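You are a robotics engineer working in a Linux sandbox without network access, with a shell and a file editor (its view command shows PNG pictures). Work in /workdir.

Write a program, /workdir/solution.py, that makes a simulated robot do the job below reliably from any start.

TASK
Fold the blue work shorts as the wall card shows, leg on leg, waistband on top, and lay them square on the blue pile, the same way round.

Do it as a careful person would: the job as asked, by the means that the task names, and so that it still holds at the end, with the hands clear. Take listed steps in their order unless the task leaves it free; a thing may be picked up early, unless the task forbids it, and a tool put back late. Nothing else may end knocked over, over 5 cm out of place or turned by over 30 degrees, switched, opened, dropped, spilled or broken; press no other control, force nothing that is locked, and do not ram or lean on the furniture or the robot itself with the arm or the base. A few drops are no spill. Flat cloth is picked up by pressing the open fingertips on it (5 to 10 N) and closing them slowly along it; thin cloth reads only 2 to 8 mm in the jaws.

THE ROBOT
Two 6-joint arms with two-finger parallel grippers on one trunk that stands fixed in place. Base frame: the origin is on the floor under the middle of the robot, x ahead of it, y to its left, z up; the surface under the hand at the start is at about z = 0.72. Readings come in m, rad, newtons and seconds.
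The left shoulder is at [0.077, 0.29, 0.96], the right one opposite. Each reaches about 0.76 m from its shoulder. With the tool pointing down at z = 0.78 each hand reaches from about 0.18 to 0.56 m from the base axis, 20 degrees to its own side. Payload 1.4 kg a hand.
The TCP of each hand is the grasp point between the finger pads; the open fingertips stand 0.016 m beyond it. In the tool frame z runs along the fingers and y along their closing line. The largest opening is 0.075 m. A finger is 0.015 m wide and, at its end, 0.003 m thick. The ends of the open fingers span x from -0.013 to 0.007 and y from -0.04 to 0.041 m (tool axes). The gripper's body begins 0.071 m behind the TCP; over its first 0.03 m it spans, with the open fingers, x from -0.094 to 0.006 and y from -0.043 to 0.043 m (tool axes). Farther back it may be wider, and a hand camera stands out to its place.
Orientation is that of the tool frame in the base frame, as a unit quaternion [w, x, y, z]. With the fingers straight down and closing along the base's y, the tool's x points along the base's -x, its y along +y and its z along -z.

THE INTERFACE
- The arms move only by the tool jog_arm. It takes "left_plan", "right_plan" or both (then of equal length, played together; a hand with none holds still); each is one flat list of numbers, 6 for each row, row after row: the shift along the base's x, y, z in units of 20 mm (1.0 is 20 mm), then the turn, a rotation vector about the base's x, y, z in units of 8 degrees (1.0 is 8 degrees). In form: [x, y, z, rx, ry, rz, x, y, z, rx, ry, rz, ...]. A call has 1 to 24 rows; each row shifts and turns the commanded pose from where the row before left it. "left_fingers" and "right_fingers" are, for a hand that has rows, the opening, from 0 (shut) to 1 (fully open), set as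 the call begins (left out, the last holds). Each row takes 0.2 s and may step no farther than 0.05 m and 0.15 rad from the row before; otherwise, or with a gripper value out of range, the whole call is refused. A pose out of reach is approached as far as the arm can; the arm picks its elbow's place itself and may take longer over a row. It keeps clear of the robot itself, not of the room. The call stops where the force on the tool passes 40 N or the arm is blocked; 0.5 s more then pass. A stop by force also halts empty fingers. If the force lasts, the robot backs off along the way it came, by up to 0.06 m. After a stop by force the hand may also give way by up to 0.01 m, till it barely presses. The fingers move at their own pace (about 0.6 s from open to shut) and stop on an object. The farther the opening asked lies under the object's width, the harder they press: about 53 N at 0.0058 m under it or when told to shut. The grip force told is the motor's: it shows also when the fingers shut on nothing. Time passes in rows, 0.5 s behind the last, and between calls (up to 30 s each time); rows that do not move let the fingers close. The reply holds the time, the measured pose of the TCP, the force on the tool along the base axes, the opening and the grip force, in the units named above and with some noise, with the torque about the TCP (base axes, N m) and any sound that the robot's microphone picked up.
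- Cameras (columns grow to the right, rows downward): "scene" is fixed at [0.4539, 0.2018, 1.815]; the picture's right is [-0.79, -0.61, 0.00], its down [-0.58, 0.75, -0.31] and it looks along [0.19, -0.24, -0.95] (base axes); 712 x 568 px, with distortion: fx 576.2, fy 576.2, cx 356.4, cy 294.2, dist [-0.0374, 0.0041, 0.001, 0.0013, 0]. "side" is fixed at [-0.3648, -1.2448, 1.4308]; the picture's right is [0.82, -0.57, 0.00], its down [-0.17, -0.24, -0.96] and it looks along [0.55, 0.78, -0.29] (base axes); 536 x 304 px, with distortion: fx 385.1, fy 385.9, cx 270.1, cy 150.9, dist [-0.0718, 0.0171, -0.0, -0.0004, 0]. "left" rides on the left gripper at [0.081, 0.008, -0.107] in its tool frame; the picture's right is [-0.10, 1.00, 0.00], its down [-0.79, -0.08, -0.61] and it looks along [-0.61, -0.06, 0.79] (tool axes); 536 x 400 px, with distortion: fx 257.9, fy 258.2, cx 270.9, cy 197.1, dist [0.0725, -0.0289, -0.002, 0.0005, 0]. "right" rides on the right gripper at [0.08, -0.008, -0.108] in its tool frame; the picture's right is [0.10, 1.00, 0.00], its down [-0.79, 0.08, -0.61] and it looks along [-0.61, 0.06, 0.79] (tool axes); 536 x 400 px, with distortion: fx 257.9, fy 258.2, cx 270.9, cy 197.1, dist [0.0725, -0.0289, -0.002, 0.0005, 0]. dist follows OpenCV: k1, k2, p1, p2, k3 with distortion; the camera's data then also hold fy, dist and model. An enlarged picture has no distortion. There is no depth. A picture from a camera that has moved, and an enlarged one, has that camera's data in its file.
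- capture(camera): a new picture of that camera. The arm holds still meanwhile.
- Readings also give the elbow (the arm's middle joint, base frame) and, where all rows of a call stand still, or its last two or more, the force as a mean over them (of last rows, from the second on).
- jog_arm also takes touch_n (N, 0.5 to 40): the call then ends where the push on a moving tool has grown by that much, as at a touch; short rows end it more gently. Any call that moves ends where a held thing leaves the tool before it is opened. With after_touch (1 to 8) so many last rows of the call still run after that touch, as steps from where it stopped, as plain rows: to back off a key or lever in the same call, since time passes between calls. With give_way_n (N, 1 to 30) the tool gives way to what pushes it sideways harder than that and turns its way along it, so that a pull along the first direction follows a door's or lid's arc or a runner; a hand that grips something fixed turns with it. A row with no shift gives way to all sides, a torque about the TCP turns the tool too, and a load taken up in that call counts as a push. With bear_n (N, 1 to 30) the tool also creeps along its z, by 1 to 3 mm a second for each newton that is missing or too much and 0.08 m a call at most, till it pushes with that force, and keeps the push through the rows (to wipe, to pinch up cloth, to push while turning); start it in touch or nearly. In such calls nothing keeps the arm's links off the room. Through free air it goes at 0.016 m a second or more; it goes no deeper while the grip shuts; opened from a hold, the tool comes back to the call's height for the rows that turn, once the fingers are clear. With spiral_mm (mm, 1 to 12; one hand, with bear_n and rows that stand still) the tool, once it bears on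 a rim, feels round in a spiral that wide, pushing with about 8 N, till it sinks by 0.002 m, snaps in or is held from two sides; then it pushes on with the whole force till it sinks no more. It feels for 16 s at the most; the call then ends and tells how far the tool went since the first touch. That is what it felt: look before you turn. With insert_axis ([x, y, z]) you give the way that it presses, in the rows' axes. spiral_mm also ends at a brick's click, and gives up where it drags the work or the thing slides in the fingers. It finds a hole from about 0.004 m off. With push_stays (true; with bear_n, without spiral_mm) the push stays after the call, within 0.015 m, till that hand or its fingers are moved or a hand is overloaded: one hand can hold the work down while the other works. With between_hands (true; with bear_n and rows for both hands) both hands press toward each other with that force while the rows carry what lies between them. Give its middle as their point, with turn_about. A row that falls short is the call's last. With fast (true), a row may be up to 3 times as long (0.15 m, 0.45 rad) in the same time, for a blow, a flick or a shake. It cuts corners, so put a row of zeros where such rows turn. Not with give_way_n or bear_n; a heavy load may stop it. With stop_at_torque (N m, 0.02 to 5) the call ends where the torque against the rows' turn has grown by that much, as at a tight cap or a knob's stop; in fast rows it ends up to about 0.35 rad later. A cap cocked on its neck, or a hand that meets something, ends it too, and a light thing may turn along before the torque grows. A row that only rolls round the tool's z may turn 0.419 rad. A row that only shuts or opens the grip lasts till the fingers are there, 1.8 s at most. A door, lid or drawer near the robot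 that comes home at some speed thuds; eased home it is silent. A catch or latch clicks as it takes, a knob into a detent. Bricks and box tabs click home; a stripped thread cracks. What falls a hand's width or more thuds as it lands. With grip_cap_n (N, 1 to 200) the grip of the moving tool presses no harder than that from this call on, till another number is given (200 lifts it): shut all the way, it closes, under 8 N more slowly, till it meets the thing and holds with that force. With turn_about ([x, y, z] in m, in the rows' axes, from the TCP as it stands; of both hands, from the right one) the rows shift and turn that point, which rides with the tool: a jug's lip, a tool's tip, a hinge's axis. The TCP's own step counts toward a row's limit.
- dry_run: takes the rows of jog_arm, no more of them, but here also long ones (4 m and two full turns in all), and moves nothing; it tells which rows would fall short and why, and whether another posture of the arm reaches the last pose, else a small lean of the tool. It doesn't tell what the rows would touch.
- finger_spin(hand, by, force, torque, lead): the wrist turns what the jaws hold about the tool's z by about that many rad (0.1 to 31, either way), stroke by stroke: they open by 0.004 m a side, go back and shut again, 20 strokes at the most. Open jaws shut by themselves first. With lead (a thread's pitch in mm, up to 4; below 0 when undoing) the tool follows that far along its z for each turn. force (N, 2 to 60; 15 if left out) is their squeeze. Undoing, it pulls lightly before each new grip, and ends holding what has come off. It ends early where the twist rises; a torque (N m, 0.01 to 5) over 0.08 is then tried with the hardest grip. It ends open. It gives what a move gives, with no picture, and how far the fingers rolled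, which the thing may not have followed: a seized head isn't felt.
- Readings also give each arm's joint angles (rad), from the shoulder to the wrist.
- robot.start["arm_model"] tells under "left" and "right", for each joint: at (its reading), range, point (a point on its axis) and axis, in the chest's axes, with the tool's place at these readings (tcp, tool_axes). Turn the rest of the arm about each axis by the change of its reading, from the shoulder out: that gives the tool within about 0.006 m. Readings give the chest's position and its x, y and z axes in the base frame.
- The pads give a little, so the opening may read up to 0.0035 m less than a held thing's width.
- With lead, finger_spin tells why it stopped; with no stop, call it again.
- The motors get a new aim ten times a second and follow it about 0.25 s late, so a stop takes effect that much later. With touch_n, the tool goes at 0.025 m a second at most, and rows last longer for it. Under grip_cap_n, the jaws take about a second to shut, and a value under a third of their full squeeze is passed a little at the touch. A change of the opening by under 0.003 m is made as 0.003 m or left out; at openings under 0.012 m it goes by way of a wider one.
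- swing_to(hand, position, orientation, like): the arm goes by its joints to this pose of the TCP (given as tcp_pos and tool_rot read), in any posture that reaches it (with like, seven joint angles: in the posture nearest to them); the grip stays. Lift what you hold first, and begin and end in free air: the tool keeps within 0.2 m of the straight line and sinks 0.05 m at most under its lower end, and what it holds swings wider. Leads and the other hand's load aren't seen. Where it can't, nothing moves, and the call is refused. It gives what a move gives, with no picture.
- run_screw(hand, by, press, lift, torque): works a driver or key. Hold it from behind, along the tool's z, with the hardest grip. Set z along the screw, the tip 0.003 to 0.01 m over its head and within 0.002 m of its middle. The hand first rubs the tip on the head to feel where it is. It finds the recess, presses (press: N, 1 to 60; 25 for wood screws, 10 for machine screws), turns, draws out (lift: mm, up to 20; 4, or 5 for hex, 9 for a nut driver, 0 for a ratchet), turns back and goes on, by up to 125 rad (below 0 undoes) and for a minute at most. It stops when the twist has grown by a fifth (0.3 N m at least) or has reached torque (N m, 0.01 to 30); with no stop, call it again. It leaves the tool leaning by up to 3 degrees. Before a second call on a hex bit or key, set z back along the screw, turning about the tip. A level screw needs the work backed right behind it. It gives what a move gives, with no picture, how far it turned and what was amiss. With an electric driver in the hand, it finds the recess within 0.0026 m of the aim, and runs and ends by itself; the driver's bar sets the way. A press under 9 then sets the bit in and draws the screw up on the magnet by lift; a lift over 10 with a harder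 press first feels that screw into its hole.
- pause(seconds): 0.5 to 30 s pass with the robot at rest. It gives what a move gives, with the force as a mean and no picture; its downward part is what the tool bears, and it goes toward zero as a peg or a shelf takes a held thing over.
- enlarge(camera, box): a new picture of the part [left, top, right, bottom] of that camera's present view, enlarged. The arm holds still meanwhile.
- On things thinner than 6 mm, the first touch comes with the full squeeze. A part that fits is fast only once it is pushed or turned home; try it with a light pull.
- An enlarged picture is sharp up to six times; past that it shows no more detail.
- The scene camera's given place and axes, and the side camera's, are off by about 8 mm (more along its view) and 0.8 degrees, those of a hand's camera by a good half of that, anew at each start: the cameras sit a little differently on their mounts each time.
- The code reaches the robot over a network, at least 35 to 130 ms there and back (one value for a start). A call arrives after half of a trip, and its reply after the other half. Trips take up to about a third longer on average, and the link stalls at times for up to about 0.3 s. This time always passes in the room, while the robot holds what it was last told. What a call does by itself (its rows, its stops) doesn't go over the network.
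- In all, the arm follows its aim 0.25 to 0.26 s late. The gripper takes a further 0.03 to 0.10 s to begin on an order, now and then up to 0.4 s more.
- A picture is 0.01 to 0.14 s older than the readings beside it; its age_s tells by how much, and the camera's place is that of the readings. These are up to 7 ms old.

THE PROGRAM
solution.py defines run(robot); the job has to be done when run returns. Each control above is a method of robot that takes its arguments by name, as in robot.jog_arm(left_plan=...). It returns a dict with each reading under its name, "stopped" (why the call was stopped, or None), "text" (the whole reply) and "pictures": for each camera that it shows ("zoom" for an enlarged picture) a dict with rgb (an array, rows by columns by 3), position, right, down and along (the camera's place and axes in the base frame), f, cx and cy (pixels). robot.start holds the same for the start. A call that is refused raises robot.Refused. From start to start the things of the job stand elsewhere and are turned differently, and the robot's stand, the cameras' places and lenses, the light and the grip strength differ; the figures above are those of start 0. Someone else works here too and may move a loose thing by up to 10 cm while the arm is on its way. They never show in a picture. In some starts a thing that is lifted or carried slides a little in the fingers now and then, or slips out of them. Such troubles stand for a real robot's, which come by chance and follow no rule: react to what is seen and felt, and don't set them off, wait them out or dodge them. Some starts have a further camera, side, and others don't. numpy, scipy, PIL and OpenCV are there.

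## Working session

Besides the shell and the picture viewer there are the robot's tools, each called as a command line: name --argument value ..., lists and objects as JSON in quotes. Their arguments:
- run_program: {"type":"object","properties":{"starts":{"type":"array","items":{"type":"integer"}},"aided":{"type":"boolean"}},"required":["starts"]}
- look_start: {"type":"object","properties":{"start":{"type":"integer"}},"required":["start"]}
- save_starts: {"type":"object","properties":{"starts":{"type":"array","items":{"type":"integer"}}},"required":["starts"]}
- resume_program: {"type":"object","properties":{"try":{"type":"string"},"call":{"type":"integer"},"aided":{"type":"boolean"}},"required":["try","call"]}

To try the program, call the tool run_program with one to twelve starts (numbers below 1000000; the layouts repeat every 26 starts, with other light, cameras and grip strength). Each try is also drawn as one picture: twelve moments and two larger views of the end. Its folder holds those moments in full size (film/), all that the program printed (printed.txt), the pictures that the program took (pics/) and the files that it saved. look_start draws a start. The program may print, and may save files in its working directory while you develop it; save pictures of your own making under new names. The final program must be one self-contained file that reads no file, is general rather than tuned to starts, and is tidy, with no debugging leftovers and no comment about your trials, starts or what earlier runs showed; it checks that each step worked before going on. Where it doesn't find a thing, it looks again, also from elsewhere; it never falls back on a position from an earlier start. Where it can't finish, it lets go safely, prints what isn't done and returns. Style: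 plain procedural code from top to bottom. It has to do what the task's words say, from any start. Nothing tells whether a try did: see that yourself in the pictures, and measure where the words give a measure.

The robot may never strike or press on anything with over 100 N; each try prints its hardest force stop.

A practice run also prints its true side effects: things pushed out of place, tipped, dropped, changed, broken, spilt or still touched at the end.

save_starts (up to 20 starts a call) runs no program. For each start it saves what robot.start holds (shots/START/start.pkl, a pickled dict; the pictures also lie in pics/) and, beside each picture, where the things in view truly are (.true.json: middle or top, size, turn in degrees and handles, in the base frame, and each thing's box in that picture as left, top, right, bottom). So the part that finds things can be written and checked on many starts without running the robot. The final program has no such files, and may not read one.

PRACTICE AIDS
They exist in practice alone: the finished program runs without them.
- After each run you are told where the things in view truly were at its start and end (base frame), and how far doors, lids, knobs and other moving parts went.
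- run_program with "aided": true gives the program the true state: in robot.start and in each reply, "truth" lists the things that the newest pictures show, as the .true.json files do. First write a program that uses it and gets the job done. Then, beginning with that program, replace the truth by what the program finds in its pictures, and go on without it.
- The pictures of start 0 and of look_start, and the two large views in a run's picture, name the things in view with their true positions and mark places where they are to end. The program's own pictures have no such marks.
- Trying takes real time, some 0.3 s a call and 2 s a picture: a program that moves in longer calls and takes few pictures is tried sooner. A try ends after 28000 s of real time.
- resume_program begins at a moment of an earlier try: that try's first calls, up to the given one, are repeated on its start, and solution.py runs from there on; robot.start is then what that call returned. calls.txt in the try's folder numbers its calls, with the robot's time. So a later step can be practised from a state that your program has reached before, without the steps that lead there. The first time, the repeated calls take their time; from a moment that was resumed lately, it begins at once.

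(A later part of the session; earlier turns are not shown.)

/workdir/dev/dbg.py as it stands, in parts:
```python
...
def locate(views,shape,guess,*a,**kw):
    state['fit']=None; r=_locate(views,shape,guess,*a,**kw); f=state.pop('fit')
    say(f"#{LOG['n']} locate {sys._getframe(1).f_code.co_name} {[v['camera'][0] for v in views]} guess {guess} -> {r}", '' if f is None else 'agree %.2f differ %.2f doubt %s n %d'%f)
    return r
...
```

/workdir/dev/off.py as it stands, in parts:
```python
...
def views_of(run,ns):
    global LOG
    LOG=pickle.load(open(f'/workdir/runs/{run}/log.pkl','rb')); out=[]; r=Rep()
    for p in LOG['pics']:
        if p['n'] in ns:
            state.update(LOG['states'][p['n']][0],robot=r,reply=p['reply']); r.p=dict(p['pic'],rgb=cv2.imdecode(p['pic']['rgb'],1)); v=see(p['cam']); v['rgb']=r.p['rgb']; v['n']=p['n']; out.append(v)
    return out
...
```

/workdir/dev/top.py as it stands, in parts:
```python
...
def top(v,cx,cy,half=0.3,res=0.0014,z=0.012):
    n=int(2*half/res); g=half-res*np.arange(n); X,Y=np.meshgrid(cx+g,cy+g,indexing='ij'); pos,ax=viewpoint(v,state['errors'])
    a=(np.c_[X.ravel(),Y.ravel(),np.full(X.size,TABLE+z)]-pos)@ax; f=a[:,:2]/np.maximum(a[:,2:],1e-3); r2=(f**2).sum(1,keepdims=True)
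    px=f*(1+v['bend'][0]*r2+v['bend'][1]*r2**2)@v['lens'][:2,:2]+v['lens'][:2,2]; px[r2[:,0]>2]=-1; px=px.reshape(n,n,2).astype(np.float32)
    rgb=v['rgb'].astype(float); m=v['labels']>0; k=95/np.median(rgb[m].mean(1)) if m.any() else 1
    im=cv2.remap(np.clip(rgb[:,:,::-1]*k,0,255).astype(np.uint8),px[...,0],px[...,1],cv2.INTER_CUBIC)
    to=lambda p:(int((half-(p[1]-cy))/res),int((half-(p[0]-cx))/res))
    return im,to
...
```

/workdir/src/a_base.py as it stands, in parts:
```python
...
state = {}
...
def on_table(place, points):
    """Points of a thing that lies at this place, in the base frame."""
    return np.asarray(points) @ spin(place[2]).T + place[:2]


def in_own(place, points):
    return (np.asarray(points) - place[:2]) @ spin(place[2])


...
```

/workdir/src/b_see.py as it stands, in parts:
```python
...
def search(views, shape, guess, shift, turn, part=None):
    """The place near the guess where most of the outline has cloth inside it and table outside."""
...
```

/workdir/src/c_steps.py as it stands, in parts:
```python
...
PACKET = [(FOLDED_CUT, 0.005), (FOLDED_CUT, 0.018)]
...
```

```bash
cd /workdir && grep -ln "bear_n" dev/*.py runs/*/solution.py; grep -n "bear_n" dev/*.py | head; grep -h " slide .* r p" runs/029*/log.txt | awk '{print}' | grep -v "p=\[.* 0\.7[5-9]" | sed 's/z=.*F=/F=/' | cut -c1-120 | awk -F'[# ]' '$2<40' 
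```

```text
dev/e1.py
runs/004_start8/solution.py
dev/e1.py:12:    r = rel('left', [0,0,0], tag='bear', n=5, bear_n=7); print(r['text'])
dev/e1.py:14:    r = rel('left', [0,0,0], tag='close', n=10, bear_n=7, fingers={'left':0}, grip_cap_n=50); print(r['text'])
#31 slide        t=49.3 r p=[ 0.646 -0.072  0.725] e=[ 4. -2. 12.] r=[ 0. -1. -2.] F=[-8.8, -4.1, 3.6] w=0.0
#39 slide        t=60.9 r p=[ 0.306 -0.181  0.722] e=[4. 9. 9.] r=[ 1. -1.  1.] F=[-3.2, 2.4, 10.7] w=0.0
#32 slide        t=55.3 r p=[ 0.683 -0.056  0.723] e=[ 5. -3. 10.] r=[ 0. -1. -1.] F=[-0.1, 1.0, 1.7] w=0.0
#32 slide        t=54.2 r p=[ 0.653 -0.005  0.722] e=[4. 3. 9.] r=[ 0. -1. -0.] F=[-1.3, 0.2, 1.8] w=0.0
#32 slide        t=53.4 r p=[ 0.658 -0.07   0.729] e=[ 7. -5. 16.] r=[-0. -2. -1.] F=[3.2, 2.1, 2.0] w=0.0
#31 slide        t=52.9 r p=[ 0.682 -0.143  0.723] e=[ 4. -3. 10.] r=[-0. -1. -2.] F=[-6.2, -2.5, 4.3] w=0.0
#39 slide        t=65.0 r p=[ 0.332 -0.288  0.72 ] e=[-2.  3.  7.] r=[-0.  0.  1.] F=[1.5, 1.9, 7.7] w=0.0
#32 slide        t=55.1 r p=[ 0.682 -0.033  0.723] e=[ 4. -0. 10.] r=[ 0. -1. -1.] F=[2.6, 1.7, 0.9] w=0.0
#32 slide        t=51.6 r p=[0.671 0.02  0.729] e=[ 6.  2. 16.] r=[ 1. -2. -1.] F=[0.2, 0.2, 1.3] w=0.0
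#31 slide        t=54.0 r p=[ 0.686 -0.134  0.729] e=[ 9. -6. 16.] r=[-1. -2. -1.] F=[6.6, 2.6, 0.4] w=0.0
#39 slide        t=66.1 r p=[ 0.307 -0.258  0.722] e=[8. 5. 9.] r=[ 1. -2.  1.] F=[-4.5, 4.3, 16.2] w=0.0
#32 slide        t=53.4 r p=[ 0.687 -0.035  0.726] e=[ 9.  1. 13.] r=[ 0. -2. -1.] F=[6.7, 3.4, 0.7] w=0.0
#32 slide        t=55.1 r p=[0.686 0.021 0.727] e=[ 9.  3. 14.] r=[ 1. -3. -1.] F=[-10.4, -6.2, 5.6] w=0.0
#32 slide        t=58.8 r p=[ 0.691 -0.037  0.732] e=[ 9. -5. 19.] r=[ 1. -2. -2.] F=[-5.0, -3.2, 3.2] w=0.0
#31 slide        t=54.5 r p=[ 0.681 -0.049  0.726] e=[ 5.  1. 13.] r=[-0. -1. -1.] F=[-5.3, -3.5, 5.9] w=0.0
#39 slide        t=66.6 r p=[ 0.307 -0.161  0.722] e=[ 9. 11.  9.] r=[ 2. -2.  1.] F=[-3.1, 0.5, 10.7] w=0.0
```

```bash
cd /workdir && sed -n 8,17p dev/e1.py; grep -v "^right_\|^chest\|joint\|elbow\|tool_rot\|torque" runs/004_start8/printed.txt | cut -c1-260 | head -50
```

```text
    rel('left', [0,0,0], tag='zero', n=3)
    r = rel('left', [0,0,-0.08], tag='touch', touch_n=5, step=0.01); print(r['text'])
    G['cmd']['left'] = (meas('left')[0], G['cmd']['left'][1])
    r = rel('left', [0,0,0], tag='zero', n=2)
    r = rel('left', [0,0,0], tag='bear', n=5, bear_n=7); print(r['text'])
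    snap('left')
    r = rel('left', [0,0,0], tag='close', n=10, bear_n=7, fingers={'left':0}, grip_cap_n=50); print(r['text'])
    snap('left')
    rel('left', [0,-0.02,0.08], tag='lift', step=0.02)
    snap('left','scene')
zero         t=0.8 left p=[0.3089 0.1265 1.0013] err=[0.  0.2 0. ] rot=[0.  0.  0.1] F=[-0.1, 1.1, 0.0] w=0.0749 g=0.0 stop=None pics=[]
t: 0.8
left_tcp_pos: [0.3089, 0.1265, 1.0013]
left_wrist_force: [-0.1, 1.1, 0.0]
left_mean force: [0.01, 0.0, 0.09]
left_width: 0.0749
left_grasp_force: 0.0
zero         t=1.6 left p=[0.3089 0.1265 1.0013] err=[0.  0.2 0. ] rot=[0.  0.  0.1] F=[-0.5, 0.4, 0.0] w=0.0749 g=0.1 stop=None pics=[]
zero         t=2.3 left p=[0.3089 0.1265 1.0013] err=[0.  0.2 0. ] rot=[0.  0.  0.1] F=[-0.1, -0.9, 0.0] w=0.0749 g=0.1 stop=None pics=[]
park         t=4.3 right p=[ 0.2217 -0.361   1.0004] err=[ 1.7 -1.   0.4] rot=[-0.5  0.   0.1] F=[1.6, -0.3, 0.9] w=0.0749 g=0.0 stop=None pics=[]
above        t=6.2 left p=[0.4174 0.2334 0.7908] err=[-2.6 -1.6  0.8] rot=[-0.1  0.3 -0.1] F=[-4.0, 0.8, 0.0] w=0.0749 g=0.1 stop=None pics=[]
zero         t=7.4 left p=[0.4174 0.2338 0.7908] err=[-2.6 -1.2  0.8] rot=[-0.   0.3 -0. ] F=[-2.3, -0.4, 0.3] w=0.0749 g=0.0 stop=None pics=[]
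touch        t=10.7 left p=[0.421  0.2337 0.7384] err=[ 1.  -1.3 28.4] rot=[-0.2 -0.5 -0.1] F=[1.5, 0.3, 1.2] w=0.0749 g=0.0 stop=stopped in row 7 (left hand): the force on the tool changed by as much as was asked; the commanded pose now lies on the row's line
t: 10.7
left_tcp_pos: [0.421, 0.2337, 0.7384]
left_wrist_force: [1.5, 0.3, 1.2]
left_width: 0.0749
left_grasp_force: 0.0
stopped in row 7 (left hand): the force on the tool changed by as much as was asked; the commanded pose now lies on the row's line, as far along as the tool got
zero         t=11.6 left p=[0.421  0.2337 0.7384] err=[0. 0. 0.] rot=[-0.2 -0.5 -0.1] F=[1.9, -0.1, 1.4] w=0.0749 g=0.0 stop=None pics=[]
bear         t=13.2 left p=[0.4213 0.234  0.7372] err=[ 0.3  0.3 -1.2] rot=[-0.5 -0.1 -0.2] F=[-1.1, 0.8, 5.8] w=0.0749 g=0.1 stop=None pics=[]
t: 13.2
left_tcp_pos: [0.4213, 0.234, 0.7372]
left_wrist_force: [-1.1, 0.8, 5.8]
left_mean force: [-2.71, 0.53, 4.9]
left_width: 0.0749
left_grasp_force: 0.1
close        t=17.8 left p=[0.4235 0.2238 0.7369] err=[ 2.5 -9.9 -1.5] rot=[-2.6 -0.3  0.1] F=[0.3, -1.7, 9.6] w=0.0032 g=58.8 stop=None pics=[]
t: 17.8
left_tcp_pos: [0.4235, 0.2238, 0.7369]
left_wrist_force: [0.3, -1.7, 9.6]
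left_mean force: [0.01, -1.36, 9.24]
left_width: 0.0032
left_grasp_force: 58.8
lift         t=19.6 left p=[0.4204 0.2118 0.7942] err=[ -0.6  -1.9 -24.2] rot=[-1.3  0.  -0. ] F=[3.7, -1.1, -2.7] w=0.0032 g=59.6 stop=None pics=[]
lift         t=22.5 left p=[0.4202 0.0649 0.9166] err=[ -0.8   1.2 -21.8] rot=[-0.7 -0.1 -0. ] F=[-8.3, 5.1, -3.7] w=0.0032 g=59.1 stop=None pics=[]
lift         t=23.9 left p=[0.4201 0.0178 0.9089] err=[ -0.9 154.1   0.5] rot=[-0.5  0.  -0. ] F=[-8.3, 5.8, -3.0] w=0.0032 g=59.0 stop=None pics=[]
over         t=26.7 left p=[ 0.4184 -0.1007  0.7722] err=[ -1.6 159.3   2.2] rot=[ 1.2 -0.1  0.3] F=[1.9, 0.3, -0.4] w=0.0032 g=58.8 stop=None pics=[]
open         t=28.6 left p=[ 0.4192 -0.1059  0.7742] err=[ -0.8 154.1   4.2] rot=[-0.3 -0.4  0.3] F=[-0.3, 0.8, 0.5] w=0.0746 g=0.0 stop=None pics=[]
up           t=29.7 left p=[ 0.416  -0.0762  0.8664] err=[ -4.  153.8  -3.6] rot=[0.3 0.2 0.1] F=[3.0, -4.2, -1.9] w=0.0746 g=0.1 stop=None pics=[]
park         t=33.7 left p=[0.25   0.5535 1.0001] err=[  0.  153.5   0.1] rot=[ 0.  -0.5  0.3] F=[-3.2, -4.5, -2.1] w=0.0746 g=0.0 stop=None pics=[]
```

```bash
cd /workdir && cat > dev/k8.py <<'E'
exec(open('/workdir/dev/top.py').read())
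import re
for r in sys.argv[1:]:
    T=open(f'/workdir/runs/{r}/log.txt').read().split('\n'); lay=[l for l in T if 'LAYERS' in l]; pk=[l for l in T if 'PACKET' in l]; print(r)
    for a,b in zip(lay,pk):
        n=int(a[1:].split()[0]); h=np.array(re.search(r'hitch \[(.*?)\]',a)[1].split(),float)/1e3; rel=np.array(re.search(r'rel \[(.*?)\]',b)[1].split(),float)*[1e-3,1e-3,1]
        V=views_of(r,[n-2,n-1,n]); P=state['pile']; true=np.r_[on_table(P,rel[:2]),P[2]+rel[2]]; out=[]
        if h[1]<0 and rel[1]<-0.1:
          for vs in (V,V[:1],V[1:]):
            e=locate(vs,PACKET,true+(0.01,0.01,3),0.05,16); out.append('None' if e is None else (np.r_[in_own(true,e[:2])*1e3,e[2]-true[2]]).round())
        print('  ',n,'hitch',h,'rel',rel,'own hitch',(in_own(rel,h)*1e3).round(),*out)
E
python3 dev/k8.py 029_start0 029_start2 029_start12 029_start15 029_start16
```

```text
029_start0
   101 hitch [-0.04  -0.351] rel [  0.011  -0.516 -19.2  ] own hitch [-102.  139.] [-2. 10. -2.] [5. 4. 2.] [-11.  15.  -4.]
   105 hitch [ 0.045 -0.125] rel [  0.013  -0.28  -47.3  ] own hitch [-93. 128.] [ 4.  8. -0.] [6. 5. 2.] [-3. 11. -2.]
   109 hitch [ 0.03  -0.018] rel [  0.038  -0.185 -32.2  ] own hitch [-95. 137.] [7. 5. 2.] [8. 3. 2.] [-1. 15. -2.]
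   113 hitch [-0.022  0.066] rel [  0.036  -0.091 -13.9  ] own hitch [-93. 138.]
   118 hitch [-0.11   0.136] rel [ 0.003 -0.005  1.9  ] own hitch [-108.  145.]
   123 hitch [-0.166 -0.069] rel [ 0.003 -0.005  1.7  ] own hitch [-171.  -59.]
029_start2
   102 hitch [-0.038 -0.353] rel [  0.015  -0.5   -23.7  ] own hitch [-108.  113.] [-5. -9.  0.] [-5. -8. -4.] [ 0. -9.  4.]
   106 hitch [ 0.044 -0.123] rel [  0.024  -0.27  -51.6  ] own hitch [-102.  107.] [-16. -18.   3.] [20. -7.  8.] [-16.  -7.   5.]
   110 hitch [ 0.03  -0.016] rel [  0.041  -0.174 -37.9  ] own hitch [-106.  118.] [  0. -23.  -7.] None [ -1. -20.  -6.]
   114 hitch [-0.023  0.069] rel [  0.035  -0.084 -21.   ] own hitch [-109.  122.]
   119 hitch [-0.109  0.135] rel [ 0.001 -0.009 -4.4  ] own hitch [-121.  136.]
   124 hitch [-0.162 -0.086] rel [ 0.001 -0.01  -4.2  ] own hitch [-157.  -88.]
029_start12
   103 hitch [ 0.027 -0.341] rel [  0.084  -0.503 -21.5  ] own hitch [-113.  130.] [-6.  5. -1.] [-7. -2.  1.] None
   107 hitch [ 0.047 -0.124] rel [  0.05  -0.28 -38.8 ] own hitch [-100.  119.] [-6. -3. -1.] [-4. -4. -2.] [-7. -3. -2.]
   111 hitch [ 0.032 -0.015] rel [  0.06   -0.173 -28.7  ] own hitch [-100.  125.] [-1.  4. -2.] [-1. -4. -3.] [-2.  3. -3.]
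   115 hitch [-0.02   0.068] rel [  0.048  -0.078 -13.7  ] own hitch [-101.  125.]
   120 hitch [-0.107  0.136] rel [0.012 0.009 1.6  ] own hitch [-115.  130.]
   125 hitch [-0.148 -0.113] rel [0.012 0.009 1.6  ] own hitch [-163. -118.]
029_start15
   102 hitch [-0.016 -0.354] rel [  0.047  -0.501 -20.2  ] own hitch [-110.  116.] [-11.  -5.  -0.] [-4. -5. -1.] [-13.  -3.  -1.]
   106 hitch [ 0.048 -0.124] rel [  0.039  -0.271 -45.6  ] own hitch [-99. 109.] [-1. -3. -0.] [ 1. -6.  1.] [-7. -1.  0.]
   110 hitch [ 0.031 -0.017] rel [  0.054  -0.172 -31.4  ] own hitch [-101.  121.] [-2. -2. -2.] [-1. -2. -2.] [-7.  0.  1.]
   114 hitch [-0.02   0.067] rel [  0.045  -0.075 -16.2  ] own hitch [-102.  118.]
   119 hitch [-0.107  0.136] rel [ 0.004  0.007 -0.7  ] own hitch [-112.  128.]
   124 hitch [-0.144 -0.086] rel [ 0.004  0.006 -0.6  ] own hitch [-147.  -94.]
029_start16
   105 hitch [ 0.015 -0.353] rel [  0.078  -0.52  -21.8  ] own hitch [-120.  131.] [-12.  -1.   1.] [-10.  -3.   1.] [-19.   0.  -2.]
   109 hitch [ 0.046 -0.126] rel [  0.055  -0.296 -39.4  ] own hitch [-115.  125.] [-11.  -3.   2.] [-7. -4. -0.] [ 0.  9. -1.]
   113 hitch [ 0.033 -0.016] rel [  0.062  -0.194 -31.   ] own hitch [-117.  137.] [-4. -6. -1.] [-4. -5. -1.] [-5. -7. -2.]
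   117 hitch [-0.019  0.064] rel [  0.052  -0.107 -17.1  ] own hitch [-118.  142.]
   122 hitch [-0.11   0.133] rel [ 0.013 -0.023 -1.4  ] own hitch [-127.  153.]
   127 hitch [-0.106 -0.081] rel [ 0.013 -0.023 -1.3  ] own hitch [-118.  -60.]
```

```bash
cd /workdir && ls && ls dev src && wc -l src/* && cat src/a_base.py
```

```text
dev
out
pics
runs
shots
solution.py
src
start0
dev:
card.py
data.py
dbg.py
e1.py
e10.py
e11.py
e12.py
e13.py
e2.py
e3.py
e4.py
e5.py
e6.py
e7.py
e8.py
e9.py
fake.py
fin.py
k1.py
k2.py
k3.py
k4.py
k5.py
k6.py
k7.py
k8.py
keys.pkl
kin.py
lay.py
lay2.py
lib0.py
mk.py
off.py
orth.py
seg.py
sheet.py
t1.py
t2.py
t3.py
t4.py
t5.py
t6.py
t7.py
t8.py
top.py
tow.py
v.py
view.py
vis.py
x1.py
x2.py
x3.py
x4.py
x5.py

src:
a_base.py
b_see.py
c_steps.py
  230 src/a_base.py
  184 src/b_see.py
  342 src/c_steps.py
  756 total
"""Fold the work shorts leg on leg, then in half, and lay them square on the pile.

Lengths are metres and angles degrees (joints: radians), in the base frame.
A hand pose is (fingertips, rotation).  A place on the table is (x, y, heading).
"""
import cv2
import numpy as np
from scipy.optimize import least_squares
from scipy.spatial.transform import Rotation

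TABLE = 0.72
HANDS = ('left', 'right')
SIDE = {'left': 1, 'right': -1}
JOINTS = [0, 1, 3, 4, 5, 6]     # the entries of the joint readings that move
FINGERTIP = 0.016               # from the TCP to the fingertips
UP = np.array([0.0, 0.0, 1.0])

# The cut of the shorts: u from the hems to the waistband, v from the middle seam to the left.
LEFT_CUT = np.array([(0.189, 0), (0.183, 0.009), (0.165, 0.0175), (0, 0.035), (0, 0.3185), (0.17, 0.302),
                     (0.192, 0.286), (0.225, 0.284), (0.30, 0.266), (0.37, 0.238), (0.44, 0.198), (0.479, 0.197)])
RIGHT_CUT = LEFT_CUT * (1, -1)
CROTCH, HEM_CORNER, WAIST_CORNER = LEFT_CUT[0], LEFT_CUT[4], LEFT_CUT[-1]
SPREAD_CUT = np.vstack([LEFT_CUT, RIGHT_CUT[:0:-1]])
STRIP_CUT = np.vstack([(0.189, -0.009), (0.17, -0.023), (0, -0.039), RIGHT_CUT[4:], (0.479, -0.005)])
# Folded pairs about their middle, the waistband toward +u: the upper and the lower one of the pile.
FOLDED_CUT = np.array([(0.135, 0.152), (0.131, -0.040), (0.087, -0.043), (0.062, -0.059), (0.061, -0.137),
                       (-0.11, -0.130), (-0.137, -0.119), (-0.129, 0.157)])
LOWER_CUT = np.array([(0.125, 0.150), (0.125, -0.039), (0.087, -0.040), (0.06, -0.056), (0.053, -0.151),
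                      (-0.05, -0.145), (-0.11, -0.134), (-0.146, -0.110), (-0.133, 0.155)])
# A shape is a list of layers: (outline, height over the table).
SPREAD = [(SPREAD_CUT, 0.002), (SPREAD_CUT, 0.008)]
STRIP = [(STRIP_CUT, 0.003), (STRIP_CUT, 0.013)]
PILE = [(FOLDED_CUT, 0.030), (LOWER_CUT, 0.008)]

state = {}


class Trouble(Exception):
    """A step can't be done."""


# ---------------------------------------------------------------- geometry

def turned(vector):
    return Rotation.from_rotvec(vector).as_matrix()


def spin(angle):
    c, s = np.cos(np.radians(angle)), np.sin(np.radians(angle))
    return np.array([[c, -s], [s, c]])


def direction(vector):
    return np.degrees(np.arctan2(vector[1], vector[0]))


def wrap(angle):
    return (angle + 180) % 360 - 180


def on_table(place, points):
    """Points of a thing that lies at this place, in the base frame."""
    return np.asarray(points) @ spin(place[2]).T + place[:2]


def in_own(place, points):
    return (np.asarray(points) - place[:2]) @ spin(place[2])


def placed(point, spot, heading):
    """The place of a thing that has its own point at this spot."""
    return np.r_[spot - spin(heading) @ point, heading]


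def outside(outline, points):
    """How far each point lies outside an outline (below 0: inside)."""
    sides = np.roll(outline, -1, 0) - outline
    d = points[:, None] - outline
    along = np.clip((d * sides).sum(2) / (sides * sides).sum(1), 0, 1)
    distance = np.sqrt(((d - along[..., None] * sides) ** 2).sum(2).min(1))
    spans = (d[..., 1] < 0) != (d[..., 1] < sides[:, 1])
    before = (d[..., 0] * sides[:, 1] - d[..., 1] * sides[:, 0]) * np.sign(sides[:, 1]) < 0
    return np.where((spans & before).sum(1) % 2, -distance, distance)


def rim(outline):
    """Points a centimetre apart along an outline, and the outward normals there."""
    points, normals = [], []
    for a, b in zip(outline, np.roll(outline, -1, 0)):
        length = np.linalg.norm(b - a)
        n = max(1, round(length / 0.01))
        points += [a + (b - a) * (k + 0.5) / n for k in range(n)]
        normals += [spin(90) @ (b - a) / length] * n
    points, normals = np.array(points), np.array(normals)
    return points, normals * np.sign(outside(outline, points + 0.001 * normals))[:, None]


# ---------------------------------------------------------------- the arms

def forward(hand, q):
    """The TCP and the tool's rotation at these joint angles, with each joint's point and axis."""
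    model = state['model'][hand]
    rotation, shift, points, axes = np.eye(3), state['chest'], [], []
    for angle, j in zip(q, JOINTS):
        point, axis = np.array(model['point'][j]), np.array(model['axis'][j])
        points.append(rotation @ point + shift)
        axes.append(rotation @ axis)
        step = cv2.Rodrigues(axis / np.linalg.norm(axis) * (angle - model['at'][j]))[0]
        shift, rotation = shift + rotation @ (point - step @ point), rotation @ step
    return rotation @ model['tcp'] + shift, rotation @ np.transpose(model['tool_axes']), np.array(points), np.array(axes)


def inverse(hand, tips, tool, q):
    """The joint readings near q that bring a hand to a true pose, and whether the arm takes them with ease."""
    for _ in range(15):
        tcp, rotation, points, axes = forward(hand, q + state['errors'][hand][:6])
        error = np.r_[tips - FINGERTIP * tool[:, 2] - tcp, 0.2 * Rotation.from_matrix(tool @ rotation.T).as_rotvec()]
        if np.linalg.norm(error) < 0.001:
            break
        slope = np.vstack([np.cross(axes, tcp - points).T, 0.2 * axes.T])
        change = slope.T @ np.linalg.solve(slope @ slope.T + 1e-4 * np.eye(6), error)
        q = q + change * min(1, 0.4 / np.abs(change).max())
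        q[2] = max(q[2], 0.5)
    low, high = np.array(state['model'][hand]['range'])[JOINTS].T
    low[2] = 0.65               # a straighter elbow is weak
    return q, np.linalg.norm(error) < 0.002 and (q > low + 0.06).all() and (q < high - 0.06).all()


def misreading(hand, q, offsets):
    """The rotation and shift that take a pose as read at q to where it truly is."""
    read_at, read_tool = forward(hand, q)[:2]
    true_at, true_tool = forward(hand, q + offsets)[:2]
    rotation = true_tool @ read_tool.T
    return rotation, true_at - rotation @ read_at


def joints(hand):
    return np.array(state['reply'][hand + '_joint angles'])[JOINTS]


def as_read(hand):
    w, x, y, z = state['reply'][hand + '_tool_rot']
    return np.array(state['reply'][hand + '_tcp_pos']), Rotation.from_quat([x, y, z, w]).as_matrix()


def where(hand):
    """The true pose of a hand."""
    tcp, tool = as_read(hand)
    rotation, shift = misreading(hand, joints(hand), state['errors'][hand][:6])
    return rotation @ (tcp + FINGERTIP * tool[:, 2]) + shift, rotation @ tool


def take_stock(hands):
    """Count the next move from where the hands are, so that it makes up for their trailing."""
    for hand in hands:
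        state['aim'][hand], state['command'][hand] = where(hand), as_read(hand)


def leant(tool, angle, heading):
    """Swing the fingers toward a heading."""
    return turned(np.radians(angle) * np.r_[spin(heading) @ (0, -1), 0]) @ tool


def pose(spot, height, yaw, *leans):
    """A hand pose over a spot, with any number of leans (angle, heading)."""
    tool = turned(np.radians(yaw) * UP) @ np.diag([-1.0, 1.0, -1.0])
    for angle, heading in leans:
        tool = leant(tool, angle, heading)
    return np.r_[spot, TABLE + height], tool


def within_reach(hand, tips, tool):
    """The pose with the fingers swung away from the shoulder by as much as the arm needs to reach it."""
    outward = direction(tips[:2] - state['model'][hand]['point'][0][:2])
    for angle in range(0, 70, 3):
        if inverse(hand, tips, leant(tool, angle, outward), joints(hand))[1]:
            return tips, leant(tool, angle, outward)
    return tips, tool


def raised(poses, height):
    return {hand: (tips + height * UP, tool) for hand, (tips, tool) in poses.items()}


def aimed(hands):
    return {hand: state['aim'][hand] for hand in hands}


def width(hand):
    return state['reply'][hand + '_width']


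def move(way, step=0.045, fingers=None, **options):
    """Take the hands through a list of {hand: pose}; tell whether they got to the last one."""
    hands = list(way[0])
    poses = {hand: [state['aim'][hand]] for hand in hands}
    for goal in way:
        start = {hand: poses[hand][-1] for hand in hands}
        goal = {hand: within_reach(hand, *goal[hand]) for hand in hands}
        shift = {hand: goal[hand][0] - start[hand][0] for hand in hands}
        turn = {hand: Rotation.from_matrix(goal[hand][1] @ start[hand][1].T).as_rotvec() for hand in hands}
        n = int(max(max(np.linalg.norm(shift[hand]) / step, np.linalg.norm(turn[hand]) / 0.125) for hand in hands)) + 1
        for hand in hands:
            poses[hand] += [(start[hand][0] + shift[hand] * k / n, turned(turn[hand] * k / n) @ start[hand][1])
                            for k in range(1, n + 1)]
    for first in range(1, len(poses[hands[0]]), 24):
        plans = dict(options)
        for hand in hands:
            q, offsets, rows = joints(hand), state['errors'][hand][:6], []
            for tips, tool in poses[hand][first:first + 24]:
                q = inverse(hand, tips, tool, q)[0]
                rotation, shift = misreading(hand, q, offsets)
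                last_tcp, last_tool = state['command'][hand]
                row_shift = rotation.T @ (tips - FINGERTIP * tool[:, 2] - shift) - last_tcp
                row_turn = Rotation.from_matrix(rotation.T @ tool @ last_tool.T).as_rotvec()
                row_shift *= min(1, 0.049 / (np.linalg.norm(row_shift) + 1e-9))
                row_turn *= min(1, 0.148 / (np.linalg.norm(row_turn) + 1e-9))
                rows += [*(row_shift / 0.02), *(np.degrees(row_turn) / 8)]
                state['aim'][hand] = tips, tool
                state['command'][hand] = last_tcp + row_shift, turned(row_turn) @ last_tool
            plans[hand + '_plan'] = [float(value) for value in rows]
            if fingers is not None:
                plans[hand + '_fingers'] = fingers
        state['reply'] = state['robot'].jog_arm(**plans)
        if state['reply']['stopped'] or any(np.linalg.norm(where(h)[0] - state['aim'][h][0]) > 0.04 for h in hands):
            take_stock(hands)
            return False
    return True
```

```bash
cd /workdir && cat src/b_see.py
```

```text
# ---------------------------------------------------------------- seeing

def blueness(rgb, blur):
    smooth = cv2.GaussianBlur(rgb.astype(np.float32), (0, 0), blur) + 6
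    return np.log(smooth[..., 2] / smooth[..., 0]), smooth.mean(2)


def cloth_blueness(rgb):
    """How blue the cloth is to this camera, from a picture that shows cloth and table."""
    blue, light = blueness(rgb, 2)
    pale = np.median(blue[light > np.percentile(light, 80)])
    cloth = (blue > pale + 0.28) & (blue < pale + 0.58)
    return np.median(blue[cloth]) if cloth.mean() > 0.02 else None


def see(camera):
    """Take a picture.  Its view holds labels (1 cloth, -1 table, 0 other) and rays to the cloth's edges."""
    picture = state['robot'].capture(camera=camera)['pictures'][camera]
    if state['blue'].get(camera) is None:
        state['blue'][camera] = cloth_blueness(picture['rgb'])
    level = state['blue'][camera]
    view = {'camera': camera, 'joints': joints(camera) if camera in HANDS else None,
            'position': np.array(picture['position']),
            'axes': np.transpose([picture['right'], picture['down'], picture['along']]),
            'lens': np.array([[picture['f'], 0, picture['cx']], [0, picture.get('fy', picture['f']), picture['cy']], [0, 0, 1]]),
            'bend': np.array(picture.get('dist', [0] * 5), float),
            'labels': np.zeros(picture['rgb'].shape[:2], np.float32), 'rays': np.zeros((0, 3))}
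    if level is None:
        return view
    blue, light = blueness(picture['rgb'], 1.6)
    blue -= level
    cloth = cv2.morphologyEx(((blue > -0.12) & (blue < 0.2)).astype(np.uint8), cv2.MORPH_OPEN, np.ones((3, 3)))
    lit = light > (1.15 * np.median(light[cloth > 0]) if cloth.any() else 0)
    table = cv2.morphologyEx(((blue < -0.34) & (blue > -0.6) & lit).astype(np.uint8), cv2.MORPH_OPEN, np.ones((2, 2)))
    view['labels'] = cloth.astype(np.float32) - table
    between = (cv2.distanceTransform(1 - cloth, cv2.DIST_L2, 3) < 4) & (cv2.distanceTransform(1 - table, cv2.DIST_L2, 3) < 3.5)
    over = blueness(picture['rgb'], 1)[0] - (level - 0.29)
    edges = []
    for dy, dx in ((0, 1), (1, 0)):
        a, b = over[:over.shape[0] - dy, :over.shape[1] - dx], over[dy:, dx:]
        y, x = np.nonzero((a * b < 0) & between[:a.shape[0], :a.shape[1]])
        share = a[y, x] / (a[y, x] - b[y, x])
        edges.append(np.c_[x + share * dx, y + share * dy])
    edges = np.vstack(edges)
    if len(edges):
        edges = edges[np.unique(edges // 4, axis=0, return_index=True)[1]]
        flat = cv2.undistortPoints(edges[:, None].astype(float), view['lens'], view['bend'])[:, 0]
        rays = np.c_[flat, np.ones(len(flat))]
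        view['rays'] = rays[rays @ view['axes'][2] < -0.3 * np.linalg.norm(rays, axis=1)]
    return view


def viewpoint(view, errors):
    """The true position and axes of a view's camera.  Errors: six joint offsets, the mount's turn, its shift."""
    error = errors[view['camera']]
    position, axes = view['position'] + view['axes'] @ error[9:], view['axes'] @ turned(error[6:9])
    if view['joints'] is None:
        return position, axes
    rotation, shift = misreading(view['camera'], view['joints'], error[:6])
    return rotation @ position + shift, rotation @ axes


def sight_lines(views, errors):
    """Each edge ray as its spot at table height, its run for each metre of height, and that spot's likely error."""
    lines = []
    for view in views:
        position, axes = viewpoint(view, errors)
        rays, height = view['rays'] @ axes.T, position[2] - TABLE
        run = rays[:, :2] / np.minimum(rays[:, 2:], -0.05)
        blur = 0.0015 if view['joints'] is None else 0.005
        lines.append(np.c_[position[:2] - run * height, run, 0.001 + blur * height * (1 + (run ** 2).sum(1))])
    return np.vstack(lines)


def miss(lines, shape, place):
    """How far each sight line passes outside a shape at this place."""
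    return np.min([outside(outline, in_own(place, lines[:, :2] + height * lines[:, 2:4])) for outline, height in shape], 0)


def labels_at(views, spots, height):
    """What the views show at these spots: from 1 (cloth) to -1 (table); 0 where they don't tell."""
    total, count = 0, 0
    for view in views:
        position, axes = viewpoint(view, state['errors'])
        ahead = (np.c_[spots, np.full(len(spots), TABLE + height)] - position) @ axes
        flat = ahead[:, :2] / np.maximum(ahead[:, 2:], 1e-3)
        r2 = (flat ** 2).sum(1, keepdims=True)
        pixels = flat * (1 + view['bend'][0] * r2 + view['bend'][1] * r2 ** 2) @ view['lens'][:2, :2] + view['lens'][:2, 2]
        rows, columns = view['labels'].shape
        shown = (r2[:, 0] < 2) & (pixels >= 0).all(1) & (pixels <= (columns - 1, rows - 1)).all(1)
        x, y = np.where(shown[:, None], pixels, 0).round().astype(int).T
        label = view['labels'][y, x] * shown * (2 if view['joints'] is None else 1)
        total, count = total + label, count + np.abs(label)
    return total / np.maximum(count, 1)


def within(points, part):
    if part is None:
        return np.ones(len(points), bool)
    return (points[:, 0] > part[0]) & (points[:, 0] < part[1]) & (points[:, 1] > part[2]) & (points[:, 1] < part[3])


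def search(views, shape, guess, shift, turn, part=None):
    """The place near the guess where most of the outline has cloth inside it and table outside."""
    points, normals = rim(shape[0][0])
    points, normals = points[within(points, part)], normals[within(points, part)]
    middle = points.mean(0)
    centre, cell = on_table(guess, middle), 0.005
    half = int((np.linalg.norm(points - middle, axis=1).max() + shift + 0.03) / cell) + 2
    grid = np.stack(np.meshgrid(*[np.arange(-half, half + 1)] * 2, indexing='ij'), -1).reshape(-1, 2)
    chart = labels_at(views, centre + cell * grid, np.mean([height for _, height in shape]))
    chart = cv2.GaussianBlur(chart.reshape(2 * half + 1, -1), (0, 0), 1).ravel()
    steps = grid[(np.abs(grid).max(1) <= shift / cell) & (grid % 2 == 0).all(1)]
    stride = np.array([2 * half + 1, 1])
    best = (-np.inf, guess)
    for change in np.arange(-(turn // 2), turn // 2 + 1) * 2.0:
        heading = guess[2] + change
        inner, outer = [(((points - middle + band * normals) @ spin(heading).T / cell).round().astype(int) + half) @ stride
                        for band in (-0.012, 0.012)]
        cells = (steps @ stride)[:, None]
        score = np.clip(np.minimum(chart[cells + inner], -chart[cells + outer]), -0.4, 1).mean(1)
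        score -= 0.03 * ((steps * cell / shift) ** 2).sum(1) + 0.03 * (change / turn) ** 2
        if score.max() > best[0]:
            best = score.max(), placed(middle, centre + cell * steps[score.argmax()], heading)
    return best[1]


def locate(views, shape, guess, shift=0.12, turn=16, part=None):
    """The place of a shape, or of a part (u from, u to, v from, v to) of it; None if the views don't show it."""
    place = search(views, shape, guess, shift, turn, part)
    points, normals = rim(shape[0][0])
    points, normals = points[within(points, part)], normals[within(points, part)]
    middle, height = points.mean(0), np.mean([height for _, height in shape])
    lines = sight_lines(views, state['errors'])
    for band, scale in ((0.02, 3), (0.01, 1)):
        spots = in_own(place, lines[:, :2] + height * lines[:, 2:4])
        near = lines[within(spots, part) & (np.abs(miss(lines, shape, place)) < band)]
        if len(near) < 10:
            return None
        centre, heading = on_table(place, middle), place[2]
        fit = least_squares(lambda x: np.r_[miss(near, shape, placed(middle, centre + x[:2] / 100, heading + x[2])) / near[:, 4], x / 2],
                            np.zeros(3), loss='cauchy', f_scale=scale, diff_step=1e-4)
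        place = placed(middle, centre + fit.x[:2] / 100, heading + fit.x[2])
    deep, inner, outer = [labels_at(views, on_table(place, points + band * normals), height) for band in (-0.025, -0.012, 0.012)]
    agrees, differs = np.mean((inner > 0.3) & (outer < -0.3)), np.mean((deep < -0.3) & (inner < -0.3))
    doubt = np.sqrt(np.diag(np.linalg.inv(fit.jac.T @ fit.jac)))
    state['fit'] = agrees, differs, doubt, len(near)
    return place if agrees > 0.25 and differs < 0.15 and doubt[:2].max() < 0.3 else None


def adjust(views, things, scales):
    """Fit the errors of arms and cameras, and the places of the things, to all these views together.

    things is a list of (shape, place).  Gives the new places and, for each view, the share of its edges that fit.
    """
    cameras = sorted({view['camera'] for view in views})
    likely = {camera: np.r_[[0.045] * 6, [0.008] * 3, [0.004] * 3] if camera in HANDS else
              np.r_[[0] * 6, [0.014] * 3, [0.012] * 3] for camera in cameras}
    thinned = [dict(view, rays=view['rays'][::len(view['rays']) // 150 + 1]) for view in views]

    def unpack(x):
        errors = {camera: x[12 * k:12 * k + 12] * likely[camera] for k, camera in enumerate(cameras)}
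        return errors, [place + change * (0.03, 0.03, 3) for (_, place), change in zip(things, x[12 * len(cameras):].reshape(-1, 3))]

    def misses(x, some):
        errors, places = unpack(x)
        lines = sight_lines(some, errors)
        return np.min([miss(lines, shape, place) for (shape, _), place in zip(things, places)], 0) / lines[:, 4]

    def costs(x, scale):
        errors, edges = unpack(x)[0], misses(x, thinned)
        # Joint offsets mostly turn the hand; they leave the TCP within some millimetres of its reading.
        drift = [forward(view['camera'], view['joints'] + errors[view['camera']][:6])[0] - forward(view['camera'], view['joints'])[0]
                 for view in views if view['joints'] is not None]
        return np.r_[0.3 * np.sign(edges) * np.sqrt(np.log1p((edges / scale) ** 2)), x, np.ravel(drift) / 0.004]

    x = np.r_[np.concatenate([state['errors'][camera] / np.maximum(likely[camera], 1e-9) for camera in cameras]), np.zeros(3 * len(things))]
    for scale in scales:
        x = least_squares(costs, x, args=(scale,), max_nfev=8, ftol=1e-3).x
    errors, places = unpack(x)
    state['errors'].update(errors)
    return places, [np.mean(np.abs(misses(x, [view])) < 1.5) if len(view['rays']) else 0 for view in thinned]
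```

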